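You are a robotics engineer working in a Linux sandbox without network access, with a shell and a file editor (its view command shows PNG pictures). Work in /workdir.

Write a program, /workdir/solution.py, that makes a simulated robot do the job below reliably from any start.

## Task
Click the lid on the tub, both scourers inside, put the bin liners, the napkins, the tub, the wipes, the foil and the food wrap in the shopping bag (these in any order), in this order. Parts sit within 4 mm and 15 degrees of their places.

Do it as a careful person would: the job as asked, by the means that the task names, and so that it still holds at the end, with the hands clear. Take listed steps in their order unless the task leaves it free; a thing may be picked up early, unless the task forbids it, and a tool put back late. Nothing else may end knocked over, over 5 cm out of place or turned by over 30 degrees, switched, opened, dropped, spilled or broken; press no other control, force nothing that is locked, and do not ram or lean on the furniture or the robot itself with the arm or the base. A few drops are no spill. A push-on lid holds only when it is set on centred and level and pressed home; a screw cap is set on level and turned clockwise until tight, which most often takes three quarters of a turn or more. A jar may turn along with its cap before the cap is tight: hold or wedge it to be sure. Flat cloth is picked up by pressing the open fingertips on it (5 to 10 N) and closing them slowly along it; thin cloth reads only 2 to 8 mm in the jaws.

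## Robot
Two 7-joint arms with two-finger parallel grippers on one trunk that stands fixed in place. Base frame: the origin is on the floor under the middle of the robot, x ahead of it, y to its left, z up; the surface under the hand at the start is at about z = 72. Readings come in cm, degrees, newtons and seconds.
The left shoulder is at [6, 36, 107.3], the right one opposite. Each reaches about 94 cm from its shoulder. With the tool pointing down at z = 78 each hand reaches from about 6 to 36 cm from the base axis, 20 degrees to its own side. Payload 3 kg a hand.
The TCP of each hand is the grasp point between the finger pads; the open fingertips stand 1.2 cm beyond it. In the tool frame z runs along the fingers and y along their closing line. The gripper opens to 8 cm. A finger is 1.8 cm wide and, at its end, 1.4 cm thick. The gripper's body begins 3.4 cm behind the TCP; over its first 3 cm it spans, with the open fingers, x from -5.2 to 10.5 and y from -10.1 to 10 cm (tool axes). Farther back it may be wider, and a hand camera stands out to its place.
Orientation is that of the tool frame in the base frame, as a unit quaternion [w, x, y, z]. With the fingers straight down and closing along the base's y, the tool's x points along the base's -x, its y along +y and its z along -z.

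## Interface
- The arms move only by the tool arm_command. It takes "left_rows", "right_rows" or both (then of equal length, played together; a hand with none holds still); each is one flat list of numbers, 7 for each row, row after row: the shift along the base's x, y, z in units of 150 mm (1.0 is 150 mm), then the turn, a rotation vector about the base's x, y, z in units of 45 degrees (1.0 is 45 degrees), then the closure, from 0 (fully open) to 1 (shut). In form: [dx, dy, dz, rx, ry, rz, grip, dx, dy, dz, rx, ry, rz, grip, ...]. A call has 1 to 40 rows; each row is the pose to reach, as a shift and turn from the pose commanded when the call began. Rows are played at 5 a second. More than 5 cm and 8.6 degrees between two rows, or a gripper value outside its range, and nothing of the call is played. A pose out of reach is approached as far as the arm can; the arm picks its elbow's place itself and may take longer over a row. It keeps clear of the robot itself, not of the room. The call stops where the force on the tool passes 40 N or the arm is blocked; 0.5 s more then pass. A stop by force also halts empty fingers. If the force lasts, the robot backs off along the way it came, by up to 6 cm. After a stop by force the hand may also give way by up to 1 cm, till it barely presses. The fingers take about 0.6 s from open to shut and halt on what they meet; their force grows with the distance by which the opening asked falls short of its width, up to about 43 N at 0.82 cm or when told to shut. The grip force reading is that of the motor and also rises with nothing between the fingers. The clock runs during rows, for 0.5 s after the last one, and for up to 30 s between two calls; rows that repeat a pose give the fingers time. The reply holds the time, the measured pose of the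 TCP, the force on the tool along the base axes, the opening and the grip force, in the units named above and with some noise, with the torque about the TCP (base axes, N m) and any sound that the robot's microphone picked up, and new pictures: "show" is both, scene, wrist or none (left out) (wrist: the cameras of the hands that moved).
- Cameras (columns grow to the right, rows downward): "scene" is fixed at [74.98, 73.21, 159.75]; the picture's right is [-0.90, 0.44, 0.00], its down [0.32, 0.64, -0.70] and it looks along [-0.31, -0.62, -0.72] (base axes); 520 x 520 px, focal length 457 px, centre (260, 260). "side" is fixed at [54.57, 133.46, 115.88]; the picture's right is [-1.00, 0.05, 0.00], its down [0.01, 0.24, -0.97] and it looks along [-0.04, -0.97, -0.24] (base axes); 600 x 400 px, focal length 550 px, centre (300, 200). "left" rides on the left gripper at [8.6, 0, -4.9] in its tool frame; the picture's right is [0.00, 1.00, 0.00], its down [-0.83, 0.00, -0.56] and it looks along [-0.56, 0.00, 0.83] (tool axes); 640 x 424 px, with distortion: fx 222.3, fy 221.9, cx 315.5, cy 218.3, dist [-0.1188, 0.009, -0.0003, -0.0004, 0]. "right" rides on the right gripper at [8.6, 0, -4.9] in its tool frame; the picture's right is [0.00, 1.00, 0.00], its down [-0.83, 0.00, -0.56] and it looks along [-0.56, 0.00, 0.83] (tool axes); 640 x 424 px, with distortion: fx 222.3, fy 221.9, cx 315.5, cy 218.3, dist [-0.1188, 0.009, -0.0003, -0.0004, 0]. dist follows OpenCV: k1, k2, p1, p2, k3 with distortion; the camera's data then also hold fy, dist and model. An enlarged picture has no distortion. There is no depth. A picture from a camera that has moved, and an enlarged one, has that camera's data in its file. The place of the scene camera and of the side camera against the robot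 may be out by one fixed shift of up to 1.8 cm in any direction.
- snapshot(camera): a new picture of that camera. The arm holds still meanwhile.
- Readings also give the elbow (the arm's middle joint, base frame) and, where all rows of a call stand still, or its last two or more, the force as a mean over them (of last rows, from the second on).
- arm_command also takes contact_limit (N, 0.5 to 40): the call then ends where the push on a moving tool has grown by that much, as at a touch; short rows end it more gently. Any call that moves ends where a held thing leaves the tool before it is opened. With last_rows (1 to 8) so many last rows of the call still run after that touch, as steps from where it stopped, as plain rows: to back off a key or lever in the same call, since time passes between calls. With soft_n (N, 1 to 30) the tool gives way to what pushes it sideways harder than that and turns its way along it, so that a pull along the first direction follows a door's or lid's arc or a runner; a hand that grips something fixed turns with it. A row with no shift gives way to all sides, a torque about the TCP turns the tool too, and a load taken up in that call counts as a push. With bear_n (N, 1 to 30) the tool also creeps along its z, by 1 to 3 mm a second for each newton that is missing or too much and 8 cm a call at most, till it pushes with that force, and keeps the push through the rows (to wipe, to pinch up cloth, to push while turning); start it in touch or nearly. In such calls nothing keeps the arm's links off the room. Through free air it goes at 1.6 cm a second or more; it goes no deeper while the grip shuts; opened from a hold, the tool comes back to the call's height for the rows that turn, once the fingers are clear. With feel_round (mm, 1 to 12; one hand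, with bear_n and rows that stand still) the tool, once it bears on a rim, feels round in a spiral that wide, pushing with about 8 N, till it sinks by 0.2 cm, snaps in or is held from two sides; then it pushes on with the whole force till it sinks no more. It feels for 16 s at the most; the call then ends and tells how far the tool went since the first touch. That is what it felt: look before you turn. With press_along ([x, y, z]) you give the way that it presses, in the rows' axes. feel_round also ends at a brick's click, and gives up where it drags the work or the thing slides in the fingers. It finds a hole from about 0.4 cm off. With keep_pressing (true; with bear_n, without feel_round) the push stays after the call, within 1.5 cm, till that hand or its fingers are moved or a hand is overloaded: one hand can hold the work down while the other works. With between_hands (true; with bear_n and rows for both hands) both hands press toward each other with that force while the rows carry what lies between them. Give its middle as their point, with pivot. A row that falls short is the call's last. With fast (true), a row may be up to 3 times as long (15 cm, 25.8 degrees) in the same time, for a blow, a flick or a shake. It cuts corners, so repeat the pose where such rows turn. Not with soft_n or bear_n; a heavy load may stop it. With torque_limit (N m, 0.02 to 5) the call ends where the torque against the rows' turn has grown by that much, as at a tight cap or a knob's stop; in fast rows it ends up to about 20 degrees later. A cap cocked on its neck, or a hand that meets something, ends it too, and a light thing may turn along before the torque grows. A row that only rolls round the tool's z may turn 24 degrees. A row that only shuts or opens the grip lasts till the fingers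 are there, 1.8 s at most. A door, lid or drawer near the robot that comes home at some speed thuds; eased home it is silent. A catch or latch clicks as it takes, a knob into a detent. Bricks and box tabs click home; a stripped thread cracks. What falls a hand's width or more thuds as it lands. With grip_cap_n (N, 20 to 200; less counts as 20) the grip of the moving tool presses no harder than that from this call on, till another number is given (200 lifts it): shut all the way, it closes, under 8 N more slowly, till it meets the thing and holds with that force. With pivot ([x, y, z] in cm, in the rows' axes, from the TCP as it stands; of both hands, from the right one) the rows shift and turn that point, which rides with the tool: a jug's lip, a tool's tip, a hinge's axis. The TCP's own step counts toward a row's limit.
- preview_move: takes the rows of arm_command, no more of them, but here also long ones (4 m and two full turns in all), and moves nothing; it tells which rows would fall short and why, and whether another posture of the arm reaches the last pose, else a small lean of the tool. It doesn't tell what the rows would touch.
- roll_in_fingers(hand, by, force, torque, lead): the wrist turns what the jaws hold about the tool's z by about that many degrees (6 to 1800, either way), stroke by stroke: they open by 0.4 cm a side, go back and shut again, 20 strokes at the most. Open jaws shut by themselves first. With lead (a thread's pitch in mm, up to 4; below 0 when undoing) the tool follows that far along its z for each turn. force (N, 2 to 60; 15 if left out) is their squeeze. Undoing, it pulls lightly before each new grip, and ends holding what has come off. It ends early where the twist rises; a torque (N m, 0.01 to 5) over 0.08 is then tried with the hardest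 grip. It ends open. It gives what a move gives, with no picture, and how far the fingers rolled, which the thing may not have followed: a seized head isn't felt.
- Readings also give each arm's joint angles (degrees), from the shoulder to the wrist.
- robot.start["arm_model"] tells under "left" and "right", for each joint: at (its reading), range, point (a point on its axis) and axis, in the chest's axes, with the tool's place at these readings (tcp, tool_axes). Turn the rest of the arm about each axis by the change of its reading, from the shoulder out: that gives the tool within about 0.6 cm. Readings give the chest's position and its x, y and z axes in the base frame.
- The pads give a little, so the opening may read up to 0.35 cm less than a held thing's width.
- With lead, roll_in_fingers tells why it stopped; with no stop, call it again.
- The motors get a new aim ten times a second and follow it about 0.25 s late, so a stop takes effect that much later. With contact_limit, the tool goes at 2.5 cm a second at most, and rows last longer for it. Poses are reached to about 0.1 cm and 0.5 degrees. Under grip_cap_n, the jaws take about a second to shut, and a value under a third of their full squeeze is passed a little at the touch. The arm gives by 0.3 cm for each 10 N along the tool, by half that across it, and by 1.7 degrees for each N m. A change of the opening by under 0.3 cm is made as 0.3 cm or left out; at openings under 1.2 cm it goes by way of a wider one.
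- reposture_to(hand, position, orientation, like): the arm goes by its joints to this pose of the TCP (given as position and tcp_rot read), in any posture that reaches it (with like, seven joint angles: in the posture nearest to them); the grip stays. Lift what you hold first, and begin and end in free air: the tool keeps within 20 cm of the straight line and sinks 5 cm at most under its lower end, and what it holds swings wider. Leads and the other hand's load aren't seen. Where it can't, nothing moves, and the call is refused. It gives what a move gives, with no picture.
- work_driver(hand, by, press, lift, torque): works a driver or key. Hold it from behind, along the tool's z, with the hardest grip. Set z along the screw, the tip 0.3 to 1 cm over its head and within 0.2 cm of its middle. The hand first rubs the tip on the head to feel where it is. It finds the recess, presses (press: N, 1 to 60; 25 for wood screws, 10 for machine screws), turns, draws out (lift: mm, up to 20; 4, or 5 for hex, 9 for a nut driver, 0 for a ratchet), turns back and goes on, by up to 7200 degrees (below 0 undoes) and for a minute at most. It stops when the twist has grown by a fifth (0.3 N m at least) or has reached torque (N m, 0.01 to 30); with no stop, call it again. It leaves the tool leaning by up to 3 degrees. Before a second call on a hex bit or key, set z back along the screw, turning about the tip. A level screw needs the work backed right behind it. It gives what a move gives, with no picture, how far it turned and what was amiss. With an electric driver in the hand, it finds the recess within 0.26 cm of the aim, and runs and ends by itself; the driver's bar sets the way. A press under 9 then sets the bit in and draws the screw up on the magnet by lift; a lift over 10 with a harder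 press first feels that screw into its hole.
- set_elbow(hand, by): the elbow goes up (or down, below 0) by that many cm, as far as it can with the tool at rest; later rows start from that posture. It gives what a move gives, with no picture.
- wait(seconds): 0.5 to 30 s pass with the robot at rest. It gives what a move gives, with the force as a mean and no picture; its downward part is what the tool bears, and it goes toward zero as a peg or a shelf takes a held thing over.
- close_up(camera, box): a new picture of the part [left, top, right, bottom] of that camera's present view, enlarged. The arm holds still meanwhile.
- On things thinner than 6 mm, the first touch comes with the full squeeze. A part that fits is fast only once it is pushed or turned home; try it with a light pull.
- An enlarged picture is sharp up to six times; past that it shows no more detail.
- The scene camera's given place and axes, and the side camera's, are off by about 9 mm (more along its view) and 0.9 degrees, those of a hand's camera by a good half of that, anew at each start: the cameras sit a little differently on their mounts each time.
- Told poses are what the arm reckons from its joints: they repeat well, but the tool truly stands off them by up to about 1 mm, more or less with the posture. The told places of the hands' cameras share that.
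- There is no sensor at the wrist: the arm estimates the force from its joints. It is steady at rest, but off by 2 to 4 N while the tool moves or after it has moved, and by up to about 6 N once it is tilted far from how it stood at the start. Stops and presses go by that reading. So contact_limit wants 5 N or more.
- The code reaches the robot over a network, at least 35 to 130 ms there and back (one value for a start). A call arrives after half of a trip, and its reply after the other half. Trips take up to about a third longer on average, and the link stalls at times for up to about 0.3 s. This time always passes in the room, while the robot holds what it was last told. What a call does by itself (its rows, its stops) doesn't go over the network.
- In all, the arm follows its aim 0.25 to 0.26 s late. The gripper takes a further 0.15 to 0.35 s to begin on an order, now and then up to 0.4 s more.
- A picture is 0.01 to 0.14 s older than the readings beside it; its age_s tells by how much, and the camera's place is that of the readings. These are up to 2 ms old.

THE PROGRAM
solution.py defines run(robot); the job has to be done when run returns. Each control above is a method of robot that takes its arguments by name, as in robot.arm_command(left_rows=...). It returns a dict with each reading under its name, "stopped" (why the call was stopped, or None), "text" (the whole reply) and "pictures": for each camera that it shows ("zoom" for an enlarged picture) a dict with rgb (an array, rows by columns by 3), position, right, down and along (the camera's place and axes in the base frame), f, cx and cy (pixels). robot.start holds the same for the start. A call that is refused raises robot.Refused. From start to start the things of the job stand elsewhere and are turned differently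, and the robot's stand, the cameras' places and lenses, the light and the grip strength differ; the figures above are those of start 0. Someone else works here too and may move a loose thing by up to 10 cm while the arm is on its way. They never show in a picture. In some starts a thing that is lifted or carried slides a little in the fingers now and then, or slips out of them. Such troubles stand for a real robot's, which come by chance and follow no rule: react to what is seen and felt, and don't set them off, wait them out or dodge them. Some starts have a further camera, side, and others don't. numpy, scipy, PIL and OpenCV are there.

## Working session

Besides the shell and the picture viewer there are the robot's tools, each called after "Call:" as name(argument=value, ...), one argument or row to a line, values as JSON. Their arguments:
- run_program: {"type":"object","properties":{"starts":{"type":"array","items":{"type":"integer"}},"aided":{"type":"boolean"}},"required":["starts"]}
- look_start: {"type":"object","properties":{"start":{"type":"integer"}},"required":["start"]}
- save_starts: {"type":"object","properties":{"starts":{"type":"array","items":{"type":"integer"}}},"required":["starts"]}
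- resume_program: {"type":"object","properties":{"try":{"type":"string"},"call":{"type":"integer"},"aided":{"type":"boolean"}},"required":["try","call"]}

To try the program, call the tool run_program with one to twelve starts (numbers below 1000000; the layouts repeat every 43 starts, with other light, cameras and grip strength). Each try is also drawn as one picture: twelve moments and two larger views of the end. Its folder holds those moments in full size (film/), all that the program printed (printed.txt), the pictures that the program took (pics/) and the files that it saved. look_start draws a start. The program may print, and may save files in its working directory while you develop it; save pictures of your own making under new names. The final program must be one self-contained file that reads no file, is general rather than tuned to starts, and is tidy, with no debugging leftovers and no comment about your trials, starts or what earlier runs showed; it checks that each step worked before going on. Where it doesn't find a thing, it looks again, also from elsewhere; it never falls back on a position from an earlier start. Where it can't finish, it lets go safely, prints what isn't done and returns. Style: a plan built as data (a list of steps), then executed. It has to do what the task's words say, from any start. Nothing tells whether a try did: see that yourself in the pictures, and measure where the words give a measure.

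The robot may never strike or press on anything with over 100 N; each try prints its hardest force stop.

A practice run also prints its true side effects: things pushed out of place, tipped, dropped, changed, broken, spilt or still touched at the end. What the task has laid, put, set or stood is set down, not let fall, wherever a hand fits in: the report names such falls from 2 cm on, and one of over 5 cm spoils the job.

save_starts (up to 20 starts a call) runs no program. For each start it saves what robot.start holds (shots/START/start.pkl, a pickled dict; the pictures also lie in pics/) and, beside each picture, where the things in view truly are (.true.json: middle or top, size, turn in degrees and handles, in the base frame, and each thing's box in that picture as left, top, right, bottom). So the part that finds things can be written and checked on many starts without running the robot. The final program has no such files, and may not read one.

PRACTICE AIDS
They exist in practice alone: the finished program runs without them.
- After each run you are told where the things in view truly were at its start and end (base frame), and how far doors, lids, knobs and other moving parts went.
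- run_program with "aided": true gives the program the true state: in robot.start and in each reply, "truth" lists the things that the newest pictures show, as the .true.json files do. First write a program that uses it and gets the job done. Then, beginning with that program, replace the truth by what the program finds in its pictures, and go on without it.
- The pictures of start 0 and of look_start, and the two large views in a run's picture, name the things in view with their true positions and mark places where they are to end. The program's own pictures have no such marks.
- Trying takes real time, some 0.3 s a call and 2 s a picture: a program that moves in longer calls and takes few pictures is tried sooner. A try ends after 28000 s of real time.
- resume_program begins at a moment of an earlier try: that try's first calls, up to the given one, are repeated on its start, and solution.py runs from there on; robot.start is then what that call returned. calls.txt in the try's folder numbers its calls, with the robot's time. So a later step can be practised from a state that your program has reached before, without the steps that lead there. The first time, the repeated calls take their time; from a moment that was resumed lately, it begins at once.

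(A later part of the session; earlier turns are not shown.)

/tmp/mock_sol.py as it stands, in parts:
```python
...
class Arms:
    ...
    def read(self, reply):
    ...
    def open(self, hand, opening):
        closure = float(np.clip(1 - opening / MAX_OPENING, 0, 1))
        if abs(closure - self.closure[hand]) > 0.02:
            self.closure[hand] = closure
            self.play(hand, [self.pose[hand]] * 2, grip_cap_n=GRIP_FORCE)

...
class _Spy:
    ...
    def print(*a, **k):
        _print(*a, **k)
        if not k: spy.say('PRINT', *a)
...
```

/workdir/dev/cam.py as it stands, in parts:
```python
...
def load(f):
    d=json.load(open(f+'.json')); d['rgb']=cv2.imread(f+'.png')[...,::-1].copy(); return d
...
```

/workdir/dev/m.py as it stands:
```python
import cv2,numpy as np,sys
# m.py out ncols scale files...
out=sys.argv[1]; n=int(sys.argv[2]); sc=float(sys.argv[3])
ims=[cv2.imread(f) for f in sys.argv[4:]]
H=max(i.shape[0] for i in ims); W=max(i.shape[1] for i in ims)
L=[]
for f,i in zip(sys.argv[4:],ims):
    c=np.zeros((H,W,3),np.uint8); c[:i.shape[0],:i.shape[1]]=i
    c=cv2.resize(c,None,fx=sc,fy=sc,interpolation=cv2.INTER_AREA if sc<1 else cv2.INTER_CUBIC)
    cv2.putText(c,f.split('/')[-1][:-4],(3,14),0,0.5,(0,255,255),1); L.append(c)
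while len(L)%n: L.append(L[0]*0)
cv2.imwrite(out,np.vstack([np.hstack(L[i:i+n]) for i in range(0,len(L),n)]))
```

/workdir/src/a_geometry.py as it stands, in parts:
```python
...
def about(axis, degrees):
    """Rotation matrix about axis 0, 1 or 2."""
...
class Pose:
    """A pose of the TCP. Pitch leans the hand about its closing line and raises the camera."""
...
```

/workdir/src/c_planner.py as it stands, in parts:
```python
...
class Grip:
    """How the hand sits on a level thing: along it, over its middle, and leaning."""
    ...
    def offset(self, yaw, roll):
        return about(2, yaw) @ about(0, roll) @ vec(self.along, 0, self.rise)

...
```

```bash
cd /workdir && cat src/f_job.py
```

```text
# --------------------------------------------------------------------------- the job

TRIES = 3
LID_LEAD = 0.35


class Job:
    def __init__(self, robot):
        self.world = World()
        self.arms = Arms(robot)
        self.planner = Planner(self.world, self.arms)
        self.eyes = Eyes(robot, self.world, self.arms)
        self.load = None        # what it holds

    # ---- getting about

    def approach(self, choose):
        """Go to the way that choose(last choice) gives, looking and choosing anew until it holds."""
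        arms, way, looked = self.arms, None, False
        for _ in range(8):
            way = choose(way)
            if way is None:
                return None
            hand, here = way.hand, arms.pose[way.hand]
            lookout = way.high if way.goal and way.goal.in_bag else way.hover
            if looked and hand == arms.working and here.is_near(lookout, 2.0, 10):
                arms.go(hand, lookout)
                arms.way = way
                return way
            if looked and hand == arms.working and here.is_near(way.high, 6.0, 20):
                arms.go(hand, way.high, way.hover)
                arms.way = way
            elif (hand == arms.working and arms.way and lookout is way.hover
                  and self.planner.is_clear(hand, here, way.hover, self.load)):
                arms.go(hand, way.hover)
                arms.way = way
            else:
                arms.travel(hand, way.high)
                if not self.load:
                    arms.open(hand, MAX_OPENING)
            self.eyes.observe(hand, self.load)
            looked = True
        raise Setback('the place keeps changing')

    # ---- finding things

    def look_at(self, target, height, avoid=()):
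        """Look down at a point from somewhere new; returns where the camera was."""
        self.arms.leave()
        view = self.planner.viewpoint(target, height, avoid)
        if view is None:
            return None
        self.arms.travel(*view)
        return self.eyes.observe(view[0], self.load)

    def survey(self):
        self.eyes.first_look()
        for side in (1, -1):
            self.look_at(self.world.bag.outer([8, 33 * side, -9]), 45)

    def find(self, name):
        if name not in self.world.loose:
            raise Setback(f'the {name} cannot be found')
        return self.world.loose[name]

    # ---- taking and setting down

    def take(self, name, goals, limit=np.inf):
        """Take the thing in a grip that also serves one of the goals(); False if there is none."""
        def choose(last):
            self.find(name)
            return self.planner.transfer(name, goals(), limit, last)

        way = self.approach(choose)
        if way is None:
            return False
        hand, solid, squeeze = way.hand, self.world.loose[name], KINDS[name].squeeze
        self.descend(way, name)
        if squeeze:
            self.arms.open(hand, solid.size[1] - squeeze)
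        elif abs(self.arms.shut(hand) - solid.size[1] + 0.2) > 0.8:
            self.arms.open(hand, way.opening)
            raise Setback(f'the fingers missed the {name}')
        self.load = Load(name, self.world.loose.pop(name), way.grip, self.arms.width(hand))
        self.arms.go(hand, way.near, way.hover, step=2.0)
        return True

    def descend(self, way, name):
        """Lower the open fingers round the thing."""
        self.arms.open(way.hand, way.opening)
        self.arms.go(way.hand, way.near, step=2.5)
        if self.arms.feel(way.hand, way.end) > 0.35:
            raise Setback(f'the fingers met something over the {name}')

    def bring(self, goals):
        """Carry the load to just over one of the goals(); returns the way, or None."""
        hand = self.arms.working

        def choose(_):
            if self.arms.width(hand) < self.load.width - 1.5:
                raise Setback(f'the {self.load.name} slipped out')
            return self.planner.placement(self.load.name, hand, self.load.grip, goals())

        way = self.approach(choose)
        if way:
            self.arms.go(hand, way.hover, way.near, way.end.shifted(1.2 * UP), step=2.5)
        return way

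    def release(self, way):
        """Let go and draw back; returns where the thing was left."""
        solid = self.load.grip.held(self.load.solid, self.arms.pose[way.hand])
        self.arms.open(way.hand, way.opening)
        self.load = None
        self.arms.go(way.hand, way.near, step=1.5)
        self.arms.go(way.hand, way.hover, step=2.5)
        return solid

    def set_down(self, goals):
        """Set the load down at one of the goals(); False if the hand can reach none."""
        name = self.load.name
        way = self.bring(goals)
        if way is None:
            return False
        self.arms.feel(way.hand, way.end.shifted(0.05 * UP), step=0.25)
        solid = self.release(way)
        if way.goal.in_bag:
            self.world.pack(name, solid)
            self.arms.leave()
        else:
            self.world.loose[name] = replace(solid, centre=way.goal.solid.centre)
        self.eyes.observe(way.hand)
        return True

    def put_aside(self, hands=tuple(SHOULDERS)):
        load = self.load
        here = load.grip.held(load.solid, self.arms.pose[self.arms.working])
        spots = self.planner.free_spots(load.name, here, hands)
        if not self.set_down(lambda: spots):
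            raise Setback(f'there is no free place for the {load.name}')

    def make_handy(self, name, hands):
        """Move the thing to where one of the hands has free access: carry it, or else push it."""
        spots = self.planner.free_spots(name, self.find(name), hands)
        plan = None if self.take(name, lambda: spots, limit=12.0) else self.planner.shove(name)
        if plan is None:
            if not self.load and not self.take(name, lambda: spots):
                raise Setback(f'no hand can get at the {name}')
            if not self.set_down(lambda: spots):
                self.put_aside()
            return
        way, push = plan
        self.arms.travel(way.hand, way.high)
        self.arms.open(way.hand, way.opening)
        self.arms.way = way
        self.arms.go(way.hand, way.hover, way.near, step=2.5)
        if self.arms.feel(way.hand, way.end) < 0.8:
            self.arms.feel(way.hand, way.end.shifted(push), step=0.5, force=10)
            self.world.loose[name] = self.world.loose[name].shifted(push)
            self.arms.go(way.hand, self.arms.pose[way.hand].shifted(6 * UP - 0.5 * unit(push)), step=2.0)
            self.arms.way = None
        self.arms.leave()
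        self.eyes.observe(way.hand)

    def fetch(self, name, goals):
        """Get the thing into a hand that can take it to one of the goals()."""
        for _ in range(4):
            if self.load or self.take(name, goals, limit=7.0):
                return
            grip = Grip(0.0, self.find(name).size[2] / 2 - KINDS[name].depth, 0.0)
            able = [hand for hand in SHOULDERS
                    if next(self.planner.ways_to_put(name, hand, grip, goals()), None)] or list(SHOULDERS)
            if any(self.planner.is_handy(name, self.find(name), hand) for hand in able):
                break
            self.make_handy(name, able)
        if not self.take(name, goals):
            raise Setback(f'no hand can take the {name} to its place')

    # ---- the steps of the plan

    def make_room_for_tub(self):
        for _ in range(4):
            tub = self.find('tub')
            if any(self.planner.is_handy('tub', tub, hand) for hand in SHOULDERS):
                return
            self.make_handy('tub', tuple(SHOULDERS))
        raise Setback('the tub cannot be brought into the open')

    def seat_scourer(self, name):
        def pockets():
            tub = self.find('tub')
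            places = [tub.outer([end * POCKET_OFFSET, 0, 0]) for end in (1, -1)]
            taken = [tub.outer([end * POCKET_OFFSET, 0, 0]) for end in self.world.seated.values()]
            return [Goal(KINDS[name].at(x, y, tub.yaw, TABLE_Z + 0.9), beside=('tub',))
                    for x, y, z in places if all(np.linalg.norm(t - [x, y, z]) > 1 for t in taken)]

        if not self.load:
            self.make_room_for_tub()
        self.fetch(name, pockets)
        way = self.bring(pockets)
        if way is None:
            raise Setback('the tub is out of reach')
        self.arms.feel(way.hand, way.end, step=0.25)
        solid = self.release(way)
        self.world.seated[name] = np.sign(self.world.loose['tub'].inner(solid.centre)[0])
        self.eyes.observe(way.hand)

    def set_lid_on(self):
        """Lay the lid on the tub, a little off along it so that a known end sinks over the neck."""
        def seat():
            tub = self.find('tub')
            x, y, _ = tub.outer([LID_LEAD, 0, 0])
            return [Goal(KINDS['lid'].at(x, y, tub.yaw, tub.top), beside=('tub',))]

        if not self.load:
            self.make_room_for_tub()
        self.fetch('lid', seat)
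        way = self.bring(seat)
        if way is None:
            raise Setback('the tub is out of reach')
        self.arms.feel(way.hand, way.end.shifted(0.08 * UP), step=0.25)
        self.release(way)
        tub = self.world.loose.pop('tub')
        self.world.loose['closed tub'] = KINDS['closed tub'].at(*tub.centre[:2], tub.yaw)

    def click_lid(self):
        """Square the loose lid up with the jaws, slide it home along the tub and press it down."""
        def choose(_):
            ways = self.planner.ways_straight_down('closed tub', self.find('closed tub'), SHOULDERS, 2.3)
            return next((way for way in ways if self.arms.can_follow(way.hand, way.poses)), None)

        arms = self.arms
        for direction in (-1, 1, -1):
            way = self.approach(choose)
            if way is None:
                raise Setback('the tub is out of reach')
            hand, tub = way.hand, self.world.loose['closed tub']
            self.descend(way, 'tub')
            arms.shut(hand)
            arms.open(hand, 6.6)
            upper = way.end.shifted(1.6 * UP)
            arms.go(hand, upper, step=1.0)
            arms.shut(hand)
            slide = direction * 0.9 * heading(tub.yaw)
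            arms.go(hand, upper.shifted(slide + 0.05 * UP), step=0.25)
            arms.open(hand, 6.6)
            top = way.end.shifted(slide).level_with(tub.top + FINGERTIP)
            arms.go(hand, top.shifted(1.5 * UP), step=1.5)
            arms.open(hand, 3.0)
            arms.go(hand, top.shifted(0.6 * UP), step=0.5)
            for force in (24, 36):
                if not self.is_latched():
                    arms.feel(hand, top.shifted(-1.5 * UP), step=0.12, force=force)
                    arms.go(hand, top.shifted(0.6 * UP), step=0.5)
            self.world.loose['closed tub'] = tub.shifted(slide)
            arms.go(hand, way.hover, step=2.5)
            arms.open(hand, MAX_OPENING)
            print('latched', direction, force, self.is_latched())
            if self.is_latched():
                self.eyes.observe(hand)
                return
        raise Setback('the lid does not click')

    def is_latched(self):
        return self.arms.sounds[-1:] == ['snap']

    def fold_handle_out(self):
        self.look_at(self.world.bag.centre, 45)
        plan = self.planner.handle_arc()
        if plan is None:
            raise Setback('no hand reaches the handle')
        hand, (above, pinch, *arc, clear) = plan
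        self.arms.travel(hand, above)
        self.arms.open(hand, 5.6)
        self.arms.go(hand, pinch, step=2.5)
        print('pinch', self.arms.shut(hand))
        self.arms.play(hand, [pose for a, b in zip([pinch] + arc, arc) for pose in between(a, b, 2.0, 7.0)])
        self.arms.open(hand, MAX_OPENING)
        self.arms.go(hand, clear, step=2.5)
        self.look_at(self.world.bag.centre, 45)

    def put_in_bag(self, name, slot):
        def places():
            solid = self.load.solid if self.load else self.find(name)
            return self.planner.bag_goals(solid, slot) or self.planner.bag_goals(solid, slot, anywhere=True)

        self.fetch(name, places)
        if not self.set_down(places):
            if not self.set_down(lambda: self.planner.bag_goals(self.load.solid, slot, anywhere=True)):
                raise Setback(f'there is no room for the {name} in the bag')

    def withdraw(self):
        self.arms.leave()
        if self.arms.working:
            self.arms.go(self.arms.working, PARKED[self.arms.working])

    # ---- carrying the plan out

    def recover(self):
        """After a setback: hold nothing, stand clear and know where things are."""
        hand = self.arms.working
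        if self.load and self.arms.width(hand) > self.load.width - 1.5:
            self.put_aside()
        elif self.load:
            self.load = None
            self.arms.open(hand, MAX_OPENING)
        self.arms.leave()
        self.eyes.observe(hand)
        for side in (1, -1):
            self.look_at(self.world.bag.outer([8, 33 * side, -9]), 45)

    def carry_out(self, step, arguments):
        for attempt in range(TRIES):
            try:
                if attempt:
                    self.recover()
                step(self, *arguments)
                return True
            except Setback as setback:
                print(f'Setback: {setback}')
        return False


@dataclass
class Load:
    """The thing in the working hand."""
    name: str
    solid: Solid
    grip: Grip
    width: float


# A slot is x, y and heading in the bag's frame, and the height of its layer. The hand is nearly
# as wide as the bag, so the things lie crosswise in three layers about the middle.
PLAN = [
    ('find the things', Job.survey),
    ('seat the first scourer', Job.seat_scourer, 'first scourer'),
    ('seat the second scourer', Job.seat_scourer, 'second scourer'),
    ('set the lid on the tub', Job.set_lid_on),
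    ('click the lid home', Job.click_lid),
    ('fold the handle out of the way', Job.fold_handle_out),
    ('bag the food wrap', Job.put_in_bag, 'food wrap', (0.5, -6.9, 39, 0.0)),
    ('bag the bin liners', Job.put_in_bag, 'bin liners', (-2.8, 8.0, 44, 0.0)),
    ('bag the foil', Job.put_in_bag, 'foil', (0.0, 0.8, 42, 0.0)),
    ('bag the tub', Job.put_in_bag, 'closed tub', (-3.0, -4.4, 157, 4.2)),
    ('bag the napkins', Job.put_in_bag, 'napkins', (4.1, 2.5, 0, 4.2)),
    ('bag the wipes', Job.put_in_bag, 'wipes', (0.2, -0.2, 48, 8.6)),
    ('withdraw the hands', Job.withdraw),
]


def run(robot):
    job = Job(robot)
    for index, (title, step, *arguments) in enumerate(PLAN):
        if not job.carry_out(step, arguments):
            print('Not done:', '; '.join(title for title, *_ in PLAN[index:]))
            return
```

```bash
cd /workdir && cat dev/x1.py dev/x2.py dev/x3.py; ls runs; for r in runs/01[5-9]* runs/020*; do echo == $r; cat $r/printed.txt | head -30; done
```

```text
def x_lid(self):
    A=self.arms; rb=A.robot
    var=int(rb.start['pictures']['left']['rgb'].sum())%2
    def tr(tag):
        r=rb.snapshot(camera=A.working); T={t['name']:t for t in r['truth']}
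        print(tag,[(T[n]['centre'],T[n].get('tilt')) for n in('tub','tub lid') if n in T]); return T
    def heard(): return ''.join(x[6:] for x in A.reply['text'].split('\n') if x.startswith('heard'))
    def seat():
        tub=self.find('tub'); return [Goal(KINDS['lid'].at(*tub.centre[:2],tub.yaw,TABLE_Z+LID_SEAT),beside=('tub',))]
    self.make_room_for_tub(); self.fetch('lid',seat); way=self.bring(seat); h=way.hand
    def press(cap,z0):
        A.closure[h]=1.; A.play(h,[A.pose[h]]*3,grip_cap_n=cap); out=[]
        for i in range(22):
            rb_=rb.arm_command(**{h+'_rows':[0,0,-.1/15,0,0,0,1.]*2}); A.read(rb_)
            f=A.reply[h+'_contact_force']; out.append(f'{A.pose[h].at[2]-z0:.2f}:{f[2]:.0f}{heard()}')
            if heard() or f[2]>36 or A.reply['stopped']: break
        print('press',cap,'ff',A.reply[h+'_finger_force'],'w',A.width(h),f,*out)
    A.go(h,way.end.shifted(.8*UP),step=.5)
    press([30,45][var],way.end.at[2]); A.open(h,8); A.play(h,[A.pose[h]],grip_cap_n=20); A.go(h,way.hover); T=tr('after')
    self.load=None
    for z,step in [(73.4,.3),(73.4,2),(75.2,.3),(75.2,2),(74.3,.3),(74.3,2)]:
        c=T['tub']['centre']; p=replace(way.end,at=vec(c[0],c[1],z),pitch=0)
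        A.go(h,p.shifted(3*UP)); A.go(h,p,step=1); w=A.shut(h); s=heard()
        A.go(h,p.shifted(1.8*UP),step=step); s+='/'+heard(); T=tr(f'z{z} step{step} w{w} {s} F{A.reply[h+"_contact_force"][2]}')
        if T['tub']['centre'][2]<74: break
        A.go(h,p.shifted(.05*UP),step=.5); A.open(h,8)
PLAN[1:]=[('x',x_lid)]
PLAN[0]=('s',lambda s:s.eyes.first_look())
TRIES=1

def x_lid(self):
    A=self.arms; rb=A.robot
    seed=int(rb.start['pictures']['left']['rgb'].sum())%1000; rng=np.random.default_rng(seed)
    def tr():
        r=rb.snapshot(camera=A.working); return {t['name']:t for t in r['truth']}
    def rel(T):
        t,l=T['tub'],T['tub lid']; d=(vec(*l['centre'])-t['centre'])@about(2,t['yaw'])
        return f"d{d.round(2)} y{nearest_turn(l.get('yaw',t['yaw'])-t['yaw'],0,180):.0f} t{l.get('tilt')}"
    def seat():
        tub=self.find('tub'); return [Goal(KINDS['lid'].at(*tub.centre[:2],tub.yaw,TABLE_Z+LID_SEAT),beside=('tub',))]
    self.make_room_for_tub(); self.fetch('lid',seat); way=self.bring(seat); h=way.hand
    print('grip',way.grip)
    A.play(h,[A.pose[h]]*2,grip_cap_n=30)
    def aim(off,dy):
        A.go(h,A.pose[h].level_with(way.end.at[2]+1.3),step=.6)
        T=tr(); t,l=T['tub'],T['tub lid']
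        d=(vec(*t['centre'])-l['centre'])*[1,1,0]+about(2,t['yaw'])@vec(*off,0)
        p=A.pose[h]; p=replace(p,at=p.at+d,yaw=p.yaw+nearest_turn(t['yaw']-l['yaw'],0,180)+dy)
        A.go(h,p,step=.6); return p.level_with(way.end.at[2]),T
    for off,dy in [((.25,0),0),((0,.25),0),((-.15,-.15),1.5),((0,0),-3),((-.3,.2),1)]:
        if 'snap' in A.heard: break
        end,T0=aim(off,dy); A.go(h,end.shifted(.85*UP),step=.4); t0=A.reply['time']
        A.play(h,[A.pose[h]]*3,bear_n=6,feel_round=5)
        say=[x for x in A.reply['text'].split('\n') if not x.startswith(('left','right','time','chest','truth','stops so'))]
        T=tr(); print(off,dy,f"z{A.pose[h].at[2]-end.at[2]:.2f} {A.reply['time']-t0:.0f}s",rel(T),'tub moved',(vec(*T['tub']['centre'])-T0['tub']['centre'])[:2].round(1),str(say)[:170])
    if 'snap' not in A.heard:
        end,T0=aim((0,0),0); A.go(h,end.shifted(.85*UP),step=.4)
        A.play(h,[A.pose[h]]*3,bear_n=28,feel_round=5); print('final',A.heard,rel(tr()),A.reply[h+'_contact_force'])
    A.open(h,8); A.go(h,way.hover); T=tr(); self.load=None; A.heard.clear(); print('after',rel(T))
    tests=[(73.4,.5,3),(73.4,2,7),(74.3,.5,3),(74.3,.5,7),(74.3,2,7)] if seed%2 else [(74.3,.5,1.8),(74.3,.5,4),(74.3,.5,7),(74.3,2,7)]
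    for z,step,up in tests:
        c=T['tub']['centre']; p=replace(way.end,at=vec(c[0],c[1],z),pitch=0)
        A.go(h,p.shifted(3.5*UP)); A.go(h,p,step=1); w=A.shut(h)
        A.go(h,p.shifted(up*UP),step=step); T=tr(); print(z,step,up,A.heard,T['tub']['centre'][2],rel(T))
        A.go(h,p.shifted(.7*UP),step=1); A.feel(h,p.shifted(.05*UP)); A.open(h,8)
        if A.heard: break
PLAN[3:]=[('x',x_lid)]
TRIES=1

def run(rb):
    A=Arms(rb); h='right'; A.working=h; A.closure[h]=1.
    p=A.pose[h]; q=Pose(vec(44.6,-2.1,98),157.)
    def rel():
        r=rb.snapshot(camera=h)
        return [(t['name'][:5],*t['centre'],t.get('yaw'),t.get('tilt')) for t in r['truth'] if t['name'][:3] in('tub','ste')]
    def glide(r,n):
        s=A.pose[h]; t=(np.arange(n)+1)/n
        A.play(h,[s.towards(r,u) for u in t*t*(3-2*t)])
    print(rel()); A.read(rb.wait(seconds=20)); print('wait',A.sounds,rel())
    for name,r0,n in (('shift',replace(q,yaw=p.yaw),20),('turn',replace(p,yaw=157),20)):
        for i in range(4):
            for r in (r0,p):
                glide(r,n)
                if A.sounds: print('POP',name,i,r is r0,A.reply['time']); return
        print('ok',name,rel())
003_start8
004_start8
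005_start8
006_start0
006_start2
006_start3
007_start0
007_start2
007_start8
008_start0
009_start0
009_start10
009_start11
009_start13
009_start14
009_start16
009_start17
009_start19
009_start22
009_start24
009_start27
009_start6
010_start0
010_start1
010_start10
010_start14
010_start17
010_start27
010_start3
010_start8
011_start0
011_start1
011_start15
011_start2
011_start22
011_start3
011_start4
011_start6
011_start7
011_start8
012_start0
012_start1
012_start3
012_start4
012_start6
012_start8
013_start6
014_start1
014_start14
014_start17
014_start2
014_start4
014_start8
014_start9
015_start6
016_start8
017_start8
018_start8
019_start8
020_start8
== runs/015_start6
ok 1 tubz 79.1 d[0.  0.  1.8] y0 t0
ok 2 tubz 79.0 d[0.1  0.03 1.9 ] y0 t1
ok 3 tubz 79.2 d[0.  0.  1.8] y0 t0
ok 4.5 tubz 79.1 d[0.  0.  1.8] y0 t0
ok 4.5 tubz 79.1 d[ 0.03 -0.1   1.8 ] y0 t0
== runs/016_start8
[('tub', [44.3, 28.6, 95.5], 0), ('steel s', [46.7, 28.5, 96.6], 0), ('steel s', [41.9, 28.7, 96.6], 0), ('tub lid', [44.3, 28.6, 97.4], 0)]
ok 1 298.2
ok 2 301.2
ok 3 304.0
ok 4.5 306.6
ok 4.5 309.1
[('tub', [44.3, 28.6, 95.5], 0), ('steel s', [46.7, 28.5, 96.5], 0), ('steel s', [41.8, 28.5, 96.5], 0), ('tub lid', [44.3, 28.6, 97.3], 0)]
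== runs/017_start8
POP 0 True ['pop'] 296.3 [('tub', [44.4, 20.4, 73.0], 0), ('steel s', [46.8, 20.6, 74.5], 138), ('steel s', [41.8, 20.3, 74.5], 44), ('tub lid', [44.6, -2.2, 97.3], 1)]
== runs/018_start8
half [] [62.7, 1.1, -21.4, 131.8, 0.6, 47.1, -115.8]
 back [] [66.9, 43.0, -11.5, 68.9, 8.8, 68.7, -125.0]
turn [] [70.5, 43.8, -16.9, 68.3, 12.0, 69.5, -103.2]
 back [] [67.1, 43.0, -11.9, 68.7, 9.1, 69.0, -125.1]
3 ['pop'] [62.5, 1.2, -21.3, 131.6, 0.7, 47.4, -116.3]
== runs/019_start8
POP 30 0 True 300.7
== runs/020_start8
[('tub', 44.3, 28.6, 95.5, -180.0, 0), ('steel', 46.7, 28.5, 96.6, 119.0, 0), ('steel', 41.9, 28.7, 96.6, -146.0, 0), ('tub l', 44.3, 28.6, 97.4, -180.0, 0)]
wait [] [('tub', 44.3, 28.6, 95.5, -180.0, 0), ('steel', 46.7, 28.5, 96.6, 119.0, 0), ('steel', 41.9, 28.7, 96.6, -146.0, 0), ('tub l', 44.3, 28.6, 97.3, -180.0, 0)]
ok shift [('tub', 44.3, 28.5, 95.5, -180.0, 0), ('steel', 46.8, 28.4, 96.6, 119.0, 0), ('steel', 41.9, 28.6, 96.6, -146.0, 0), ('tub l', 44.3, 28.5, 97.4, -180.0, 0)]
ok turn [('tub', 44.3, 28.6, 95.6, 180.0, 0), ('steel', 46.8, 28.4, 96.6, 119.0, 0), ('steel', 41.9, 28.5, 96.6, -146.0, 0), ('tub l', 44.3, 28.6, 97.4, -180.0, 0)]
```

```bash
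cd /workdir && grep -n -B12 -A6 'pop' runs/014_start1/log.txt | cut -c1-220 | head -60; grep -n -B8 -A3 'pop' runs/014_start8/log.txt | cut -c1-220 | head -40
```

```text
222-#211 t=288.9 shot 30 right
223-#212 t=288.9 transfer 0.0s closed tub right c0.8 [35.8 13.9 75.5] y81 p0 r0 o8.0 0.0 step[0. 0.]
224-#213 t=290.9 r 6 [35.82, 13.94, 82.71] F [-0.3, 0.5, 0.2] w 8.0 ff 0.2 
225-#214 t=290.9 shot 31 right
226-#215 t=290.9 transfer 0.0s closed tub right c0.7 [35.8 13.9 75.5] y81 p0 r0 o8.0 0.0 step[0. 0.]
227-#216 t=292.0 r 1 [35.79, 13.88, 82.72] F [-0.7, 0.7, 0.1] w 8.0 ff 0.0 
228-#217 t=293.2 r 3 [35.77, 13.91, 79.1] F [-0.7, -0.7, 0.7] w 8.0 ff 0.1 
229-#218 t=296.2 r 12 [35.79, 13.93, 75.48] F [-0.2, -1.1, 1.1] w 8.0 ff 0.2 {'contact_limit': 8}
230-#219 t=298.4 r 4 [35.82, 13.94, 75.49] F [-1.2, 0.5, -0.2] w 5.8 ff 17.3 
231-#220 t=300.2 r 6 [35.82, 13.78, 82.71] F [-1.7, 0.0, -1.7] w 5.8 ff 17.7 
232-#221 t=300.2 placement 0.0s closed tub right c0.4 [ 38.7 -18.4  80.1] y157 p0 r0 o6.5 0.0 step[0.9 1.3]
233-#222 t=302.1 r 6 [35.71, 13.99, 97.97] F [-0.2, -0.9, -0.5] w 5.8 ff 17.7 
234:#223 t=305.1 r 12 [39.64, -17.12, 97.99] F [-0.7, 0.9, 0.1] w 5.8 ff 17.1  heard: pop, thud, thud
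235-#224 t=305.1 shot 32 right
236-#225 t=305.1 placement 0.0s closed tub right c0.2 [ 38.7 -18.4  80.1] y157 p0 r0 o6.5 0.0 step[0.9 1.3]
237-#226 t=306.1 r 1 [39.65, -17.09, 97.99] F [-0.2, 1.0, -0.2] w 5.8 ff 17.6 
238-#227 t=308.7 r 10 [38.66, -18.41, 81.36] F [-0.2, 1.0, 0.2] w 5.8 ff 17.5 
239-#228 t=310.5 r 6 [38.68, -18.31, 80.22] F [-0.3, 0.1, 0.5] w 5.8 ff 16.8 {'contact_limit': 8}
240-#229 t=311.9 r 2 [38.68, -18.32, 80.22] F [-0.2, 0.1, 0.7] w 6.51 ff 0.0 
214-#204 t=282.8 transfer 0.0s closed tub right c0.5 [44.3 28.5 75.5] y180 p0 r0 o8.0 0.0 step[0. 0.]
215-#205 t=283.8 r 1 [44.25, 28.57, 82.73] F [1.4, 1.8, -0.8] w 8.0 ff 0.1 
216-#206 t=285.0 r 3 [44.3, 28.47, 79.05] F [1.3, -0.5, 0.1] w 8.0 ff 0.1 
217-#207 t=288.0 r 12 [44.3, 28.5, 75.54] F [0.9, 0.5, 0.9] w 8.0 ff 0.1 {'contact_limit': 8}
218-#208 t=290.4 r 4 [44.3, 28.5, 75.54] F [0.9, 0.6, 0.7] w 5.8 ff 19.6 
219-#209 t=292.2 r 6 [44.3, 28.41, 82.65] F [1.1, 1.1, -1.2] w 5.8 ff 19.2 
220-#210 t=292.2 placement 0.0s closed tub right c0.3 [43.7 -3.4 80.1] y157 p0 r0 o6.5 0.0 step[0.9 1.3]
221-#211 t=294.1 r 6 [44.27, 28.53, 98.07] F [3.9, 2.9, -1.8] w 5.8 ff 19.6 
222:#212 t=296.3 r 8 [44.66, -2.02, 97.94] F [2.5, 0.3, 0.7] w 5.8 ff 19.6  heard: pop, thud, thud
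223-#213 t=296.3 shot 30 right
224-#214 t=296.3 placement 0.0s closed tub right c0.2 [43.7 -3.4 80.1] y157 p0 r0 o6.5 0.0 step[0.9 1.3]
225-#215 t=297.3 r 1 [44.56, -2.11, 98.0] F [2.1, 0.8, -0.1] w 5.8 ff 20.2 
```

```bash
cd /workdir && ls runs/018_start8 runs/018_start8/film; cat runs/018_start8/calls.txt | tail -12 | cut -c1-200; cat runs/019_start8/calls.txt | tail -4 | cut -c1-200; python3 dev/m.py /tmp/a.png 2 0.8 runs/018_start8/film.png runs/019_start8/film.png
```

```text
runs/018_start8:
calls.txt
film
film.png
printed.txt
solution.py

runs/018_start8/film:
00_292s.png
01_292s.png
02_292s.png
03_292s.png
04_292s.png
05_292s.png
06_308s.png
07_308s.png
08_308s.png
09_308s.png
10_308s.png
11_308s.png
205 283.8 s arm_command
206 285.0 s arm_command
207 288.0 s arm_command
208 290.4 s arm_command
209 292.2 s arm_command
210 292.3 s preview_move
211 294.1 s arm_command
212 297.7 s arm_command
213 301.3 s arm_command
214 302.9 s arm_command
215 304.5 s arm_command
216 307.5 s arm_command
209 292.2 s arm_command
210 292.3 s preview_move
211 294.1 s arm_command
212 300.7 s arm_command
```

View /workdir/runs/018_start8/film.png

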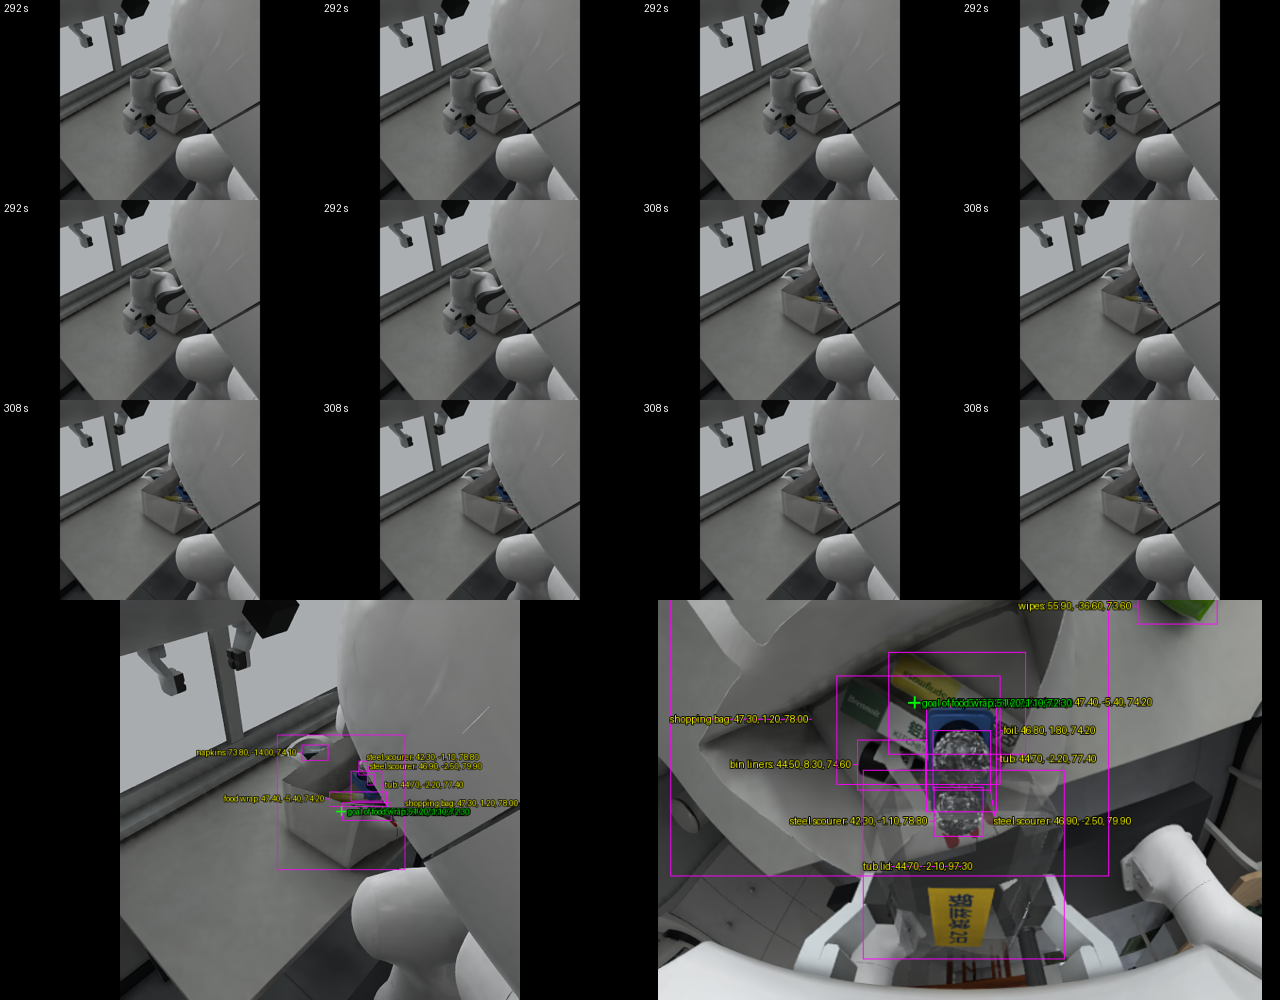

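```bash
cd /workdir && cat > /tmp/slide.py <<'E'
import pickle,glob,sys,numpy as np
exec(open('src/a_geometry.py').read()+open('src/b_world.py').read()+open('src/c_planner.py').read())
TN={'lid':'tub lid','closed tub':'tub lid','first scourer':'steel scourer','second scourer':'steel scourer'}
for r in sorted(glob.glob('runs/014_*')+glob.glob('runs/010_*')):
    S=pickle.load(open(r+'/shots.pkl','rb')); out=[]
    for i,s in enumerate(S):
        if not s['load']: continue
        n,g=s['load']; p=Pose(**s['pose']); g=Grip(**g)
        c=p.at-g.offset(p.yaw,p.roll)
        T=[t for t in s['truth'] if t['name']==TN.get(n,n)]
        if not T: continue
        t=min(T,key=lambda t:np.linalg.norm(c-t['centre']))
        d=(np.array(t['centre'])-c)@about(2,p.yaw)
        if n=='closed tub': d[2]-=.75
        out.append(f"{n[:6]}[{d[0]:.1f} {d[2]:.1f} t{t.get('tilt')}]")
    print(r,*out)
E
python3 /tmp/slide.py
```

```text
runs/010_start0 first [0.1 -0.1 t1] second[0.0 0.0 t0] lid[-0.0 -0.0 t0] food w[0.1 -0.1 t10] bin li[-0.2 -0.6 t88] foil[-0.0 -0.1 t0]
runs/010_start1 first [-0.0 -0.1 t0] second[0.0 -0.0 t0] second[-0.0 -0.0 t0] second[0.1 0.0 t0] lid[-0.0 -0.0 t0] food w[-0.0 -0.1 t20] bin li[-0.1 -0.1 t90] foil[0.0 0.0 t0] closed[0.3 0.4 t4]
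runs/010_start10 tub[-0.0 -0.1 t0] first [0.0 0.0 t0] second[0.1 -0.1 t1] lid[0.0 -0.0 t1] lid[0.1 -0.0 t0] food w[0.1 -0.1 t10] bin li[0.0 -0.0 t90] foil[0.0 -0.1 t0] closed[0.3 0.4 t3]
runs/010_start14 tub[0.1 -0.0 t0] first [0.0 -0.4 t0] second[0.0 0.0 t0] second[-0.1 0.0 t0] second[-0.2 0.0 t0] lid[0.1 -0.2 t0] food w[0.0 -0.8 t10] bin li[-0.1 0.1 t89] foil[0.1 0.0 t0] closed[0.0 0.0 t0]
runs/010_start17 tub[-0.1 -0.1 t0] first [-0.1 0.0 t0] first [-0.1 -0.1 t0] second[-0.0 -0.1 t0] lid[-0.1 0.0 t0] food w[-0.1 0.0 t10] bin li[0.1 0.1 t90] foil[0.0 -0.1 t0] closed[0.0 -0.1 t0]
runs/010_start27 tub[-0.0 -0.0 t0] first [-0.1 0.0 t0] second[-0.1 0.1 t1] lid[0.1 -0.0 t0] food w[0.1 0.1 t10] bin li[0.0 0.0 t90] foil[-0.1 0.0 t0] closed[0.0 -0.1 t0]
runs/010_start3 first [0.0 -0.0 t0] second[-0.0 0.0 t1] lid[0.0 -0.1 t0] food w[0.0 0.1 t10] bin li[0.0 -0.0 t90] foil[-0.0 -0.1 t0] closed[-0.0 -0.2 t0]
runs/010_start8 first [-0.1 -0.0 t1] first [-0.1 -0.0 t0] second[0.0 -0.0 t0] lid[-0.2 -0.1 t0] food w[-0.1 0.0 t0] bin li[0.1 -0.0 t90] foil[-0.1 -0.0 t0] closed[-0.3 0.6 t7]
runs/014_start1 first [0.1 0.1 t0] second[0.1 -0.0 t0] second[0.1 0.0 t0] lid[0.0 -0.0 t0] food w[0.0 -0.1 t20] bin li[-0.1 -0.1 t90] foil[0.0 -0.0 t0] closed[-0.0 0.1 t1] napkin[0.1 -0.1 tNone] napkin[-0.0 -0.2 tNone]
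runs/014_start14 tub[0.0 -0.1 t0] first [0.1 -0.1 t0] second[-0.0 0.1 t0] second[-0.2 -0.1 t1] second[-0.2 -0.1 t0] lid[0.1 -0.1 t1] food w[-0.0 -0.4 t10] bin li[-0.1 -0.1 t89] foil[-1.6 -7.2 t0] foil[0.0 -0.1 t0] closed[0.2 -0.1 t0] napkin[-0.0 -0.1 tNone]
runs/014_start17 tub[0.5 -0.1 t1] first [-0.0 -0.0 t1] second[0.0 -0.0 t0] lid[0.0 -0.1 t0] food w[-0.1 -0.1 t10] bin li[-0.1 -0.0 t90] foil[0.1 -0.1 t0] closed[-0.1 -0.1 t0] napkin[-0.1 -0.3 tNone]
runs/014_start2 first [-0.0 -0.0 t0] second[0.0 -0.1 t0] lid[0.0 -0.0 t1] food w[0.0 -0.0 t10]
runs/014_start4 first [0.0 0.0 t1] second[-0.1 -0.0 t0] lid[-0.1 -0.0 t0] food w[0.0 -0.0 t10] bin li[0.1 -0.1 t89] foil[0.0 -0.0 t0] closed[-0.1 -0.1 t1] napkin[0.3 -0.2 tNone]
runs/014_start8 first [0.0 -0.0 t0] first [-0.0 -0.0 t0] second[-0.1 0.0 t0] lid[0.1 -0.1 t0] food w[0.0 -0.0 t1] bin li[-0.0 -0.0 t90] foil[-0.1 -0.1 t1] closed[-0.0 -0.2 t0] napkin[0.0 -0.1 tNone]
runs/014_start9 tub[0.0 -0.0 t1] first [0.0 -0.1 t0] second[-0.1 -0.0 t1] lid[-0.1 -0.0 t1] lid[-0.0 -0.0 t0] lid[0.1 0.0 t0] food w[-0.1 -0.0 t9] bin li[0.1 0.0 t91] foil[-0.1 0.0 t0] closed[-0.0 -0.1 t1] napkin[0.5 -0.3 tNone] napkin[0.2 -0.7 tNone]
```

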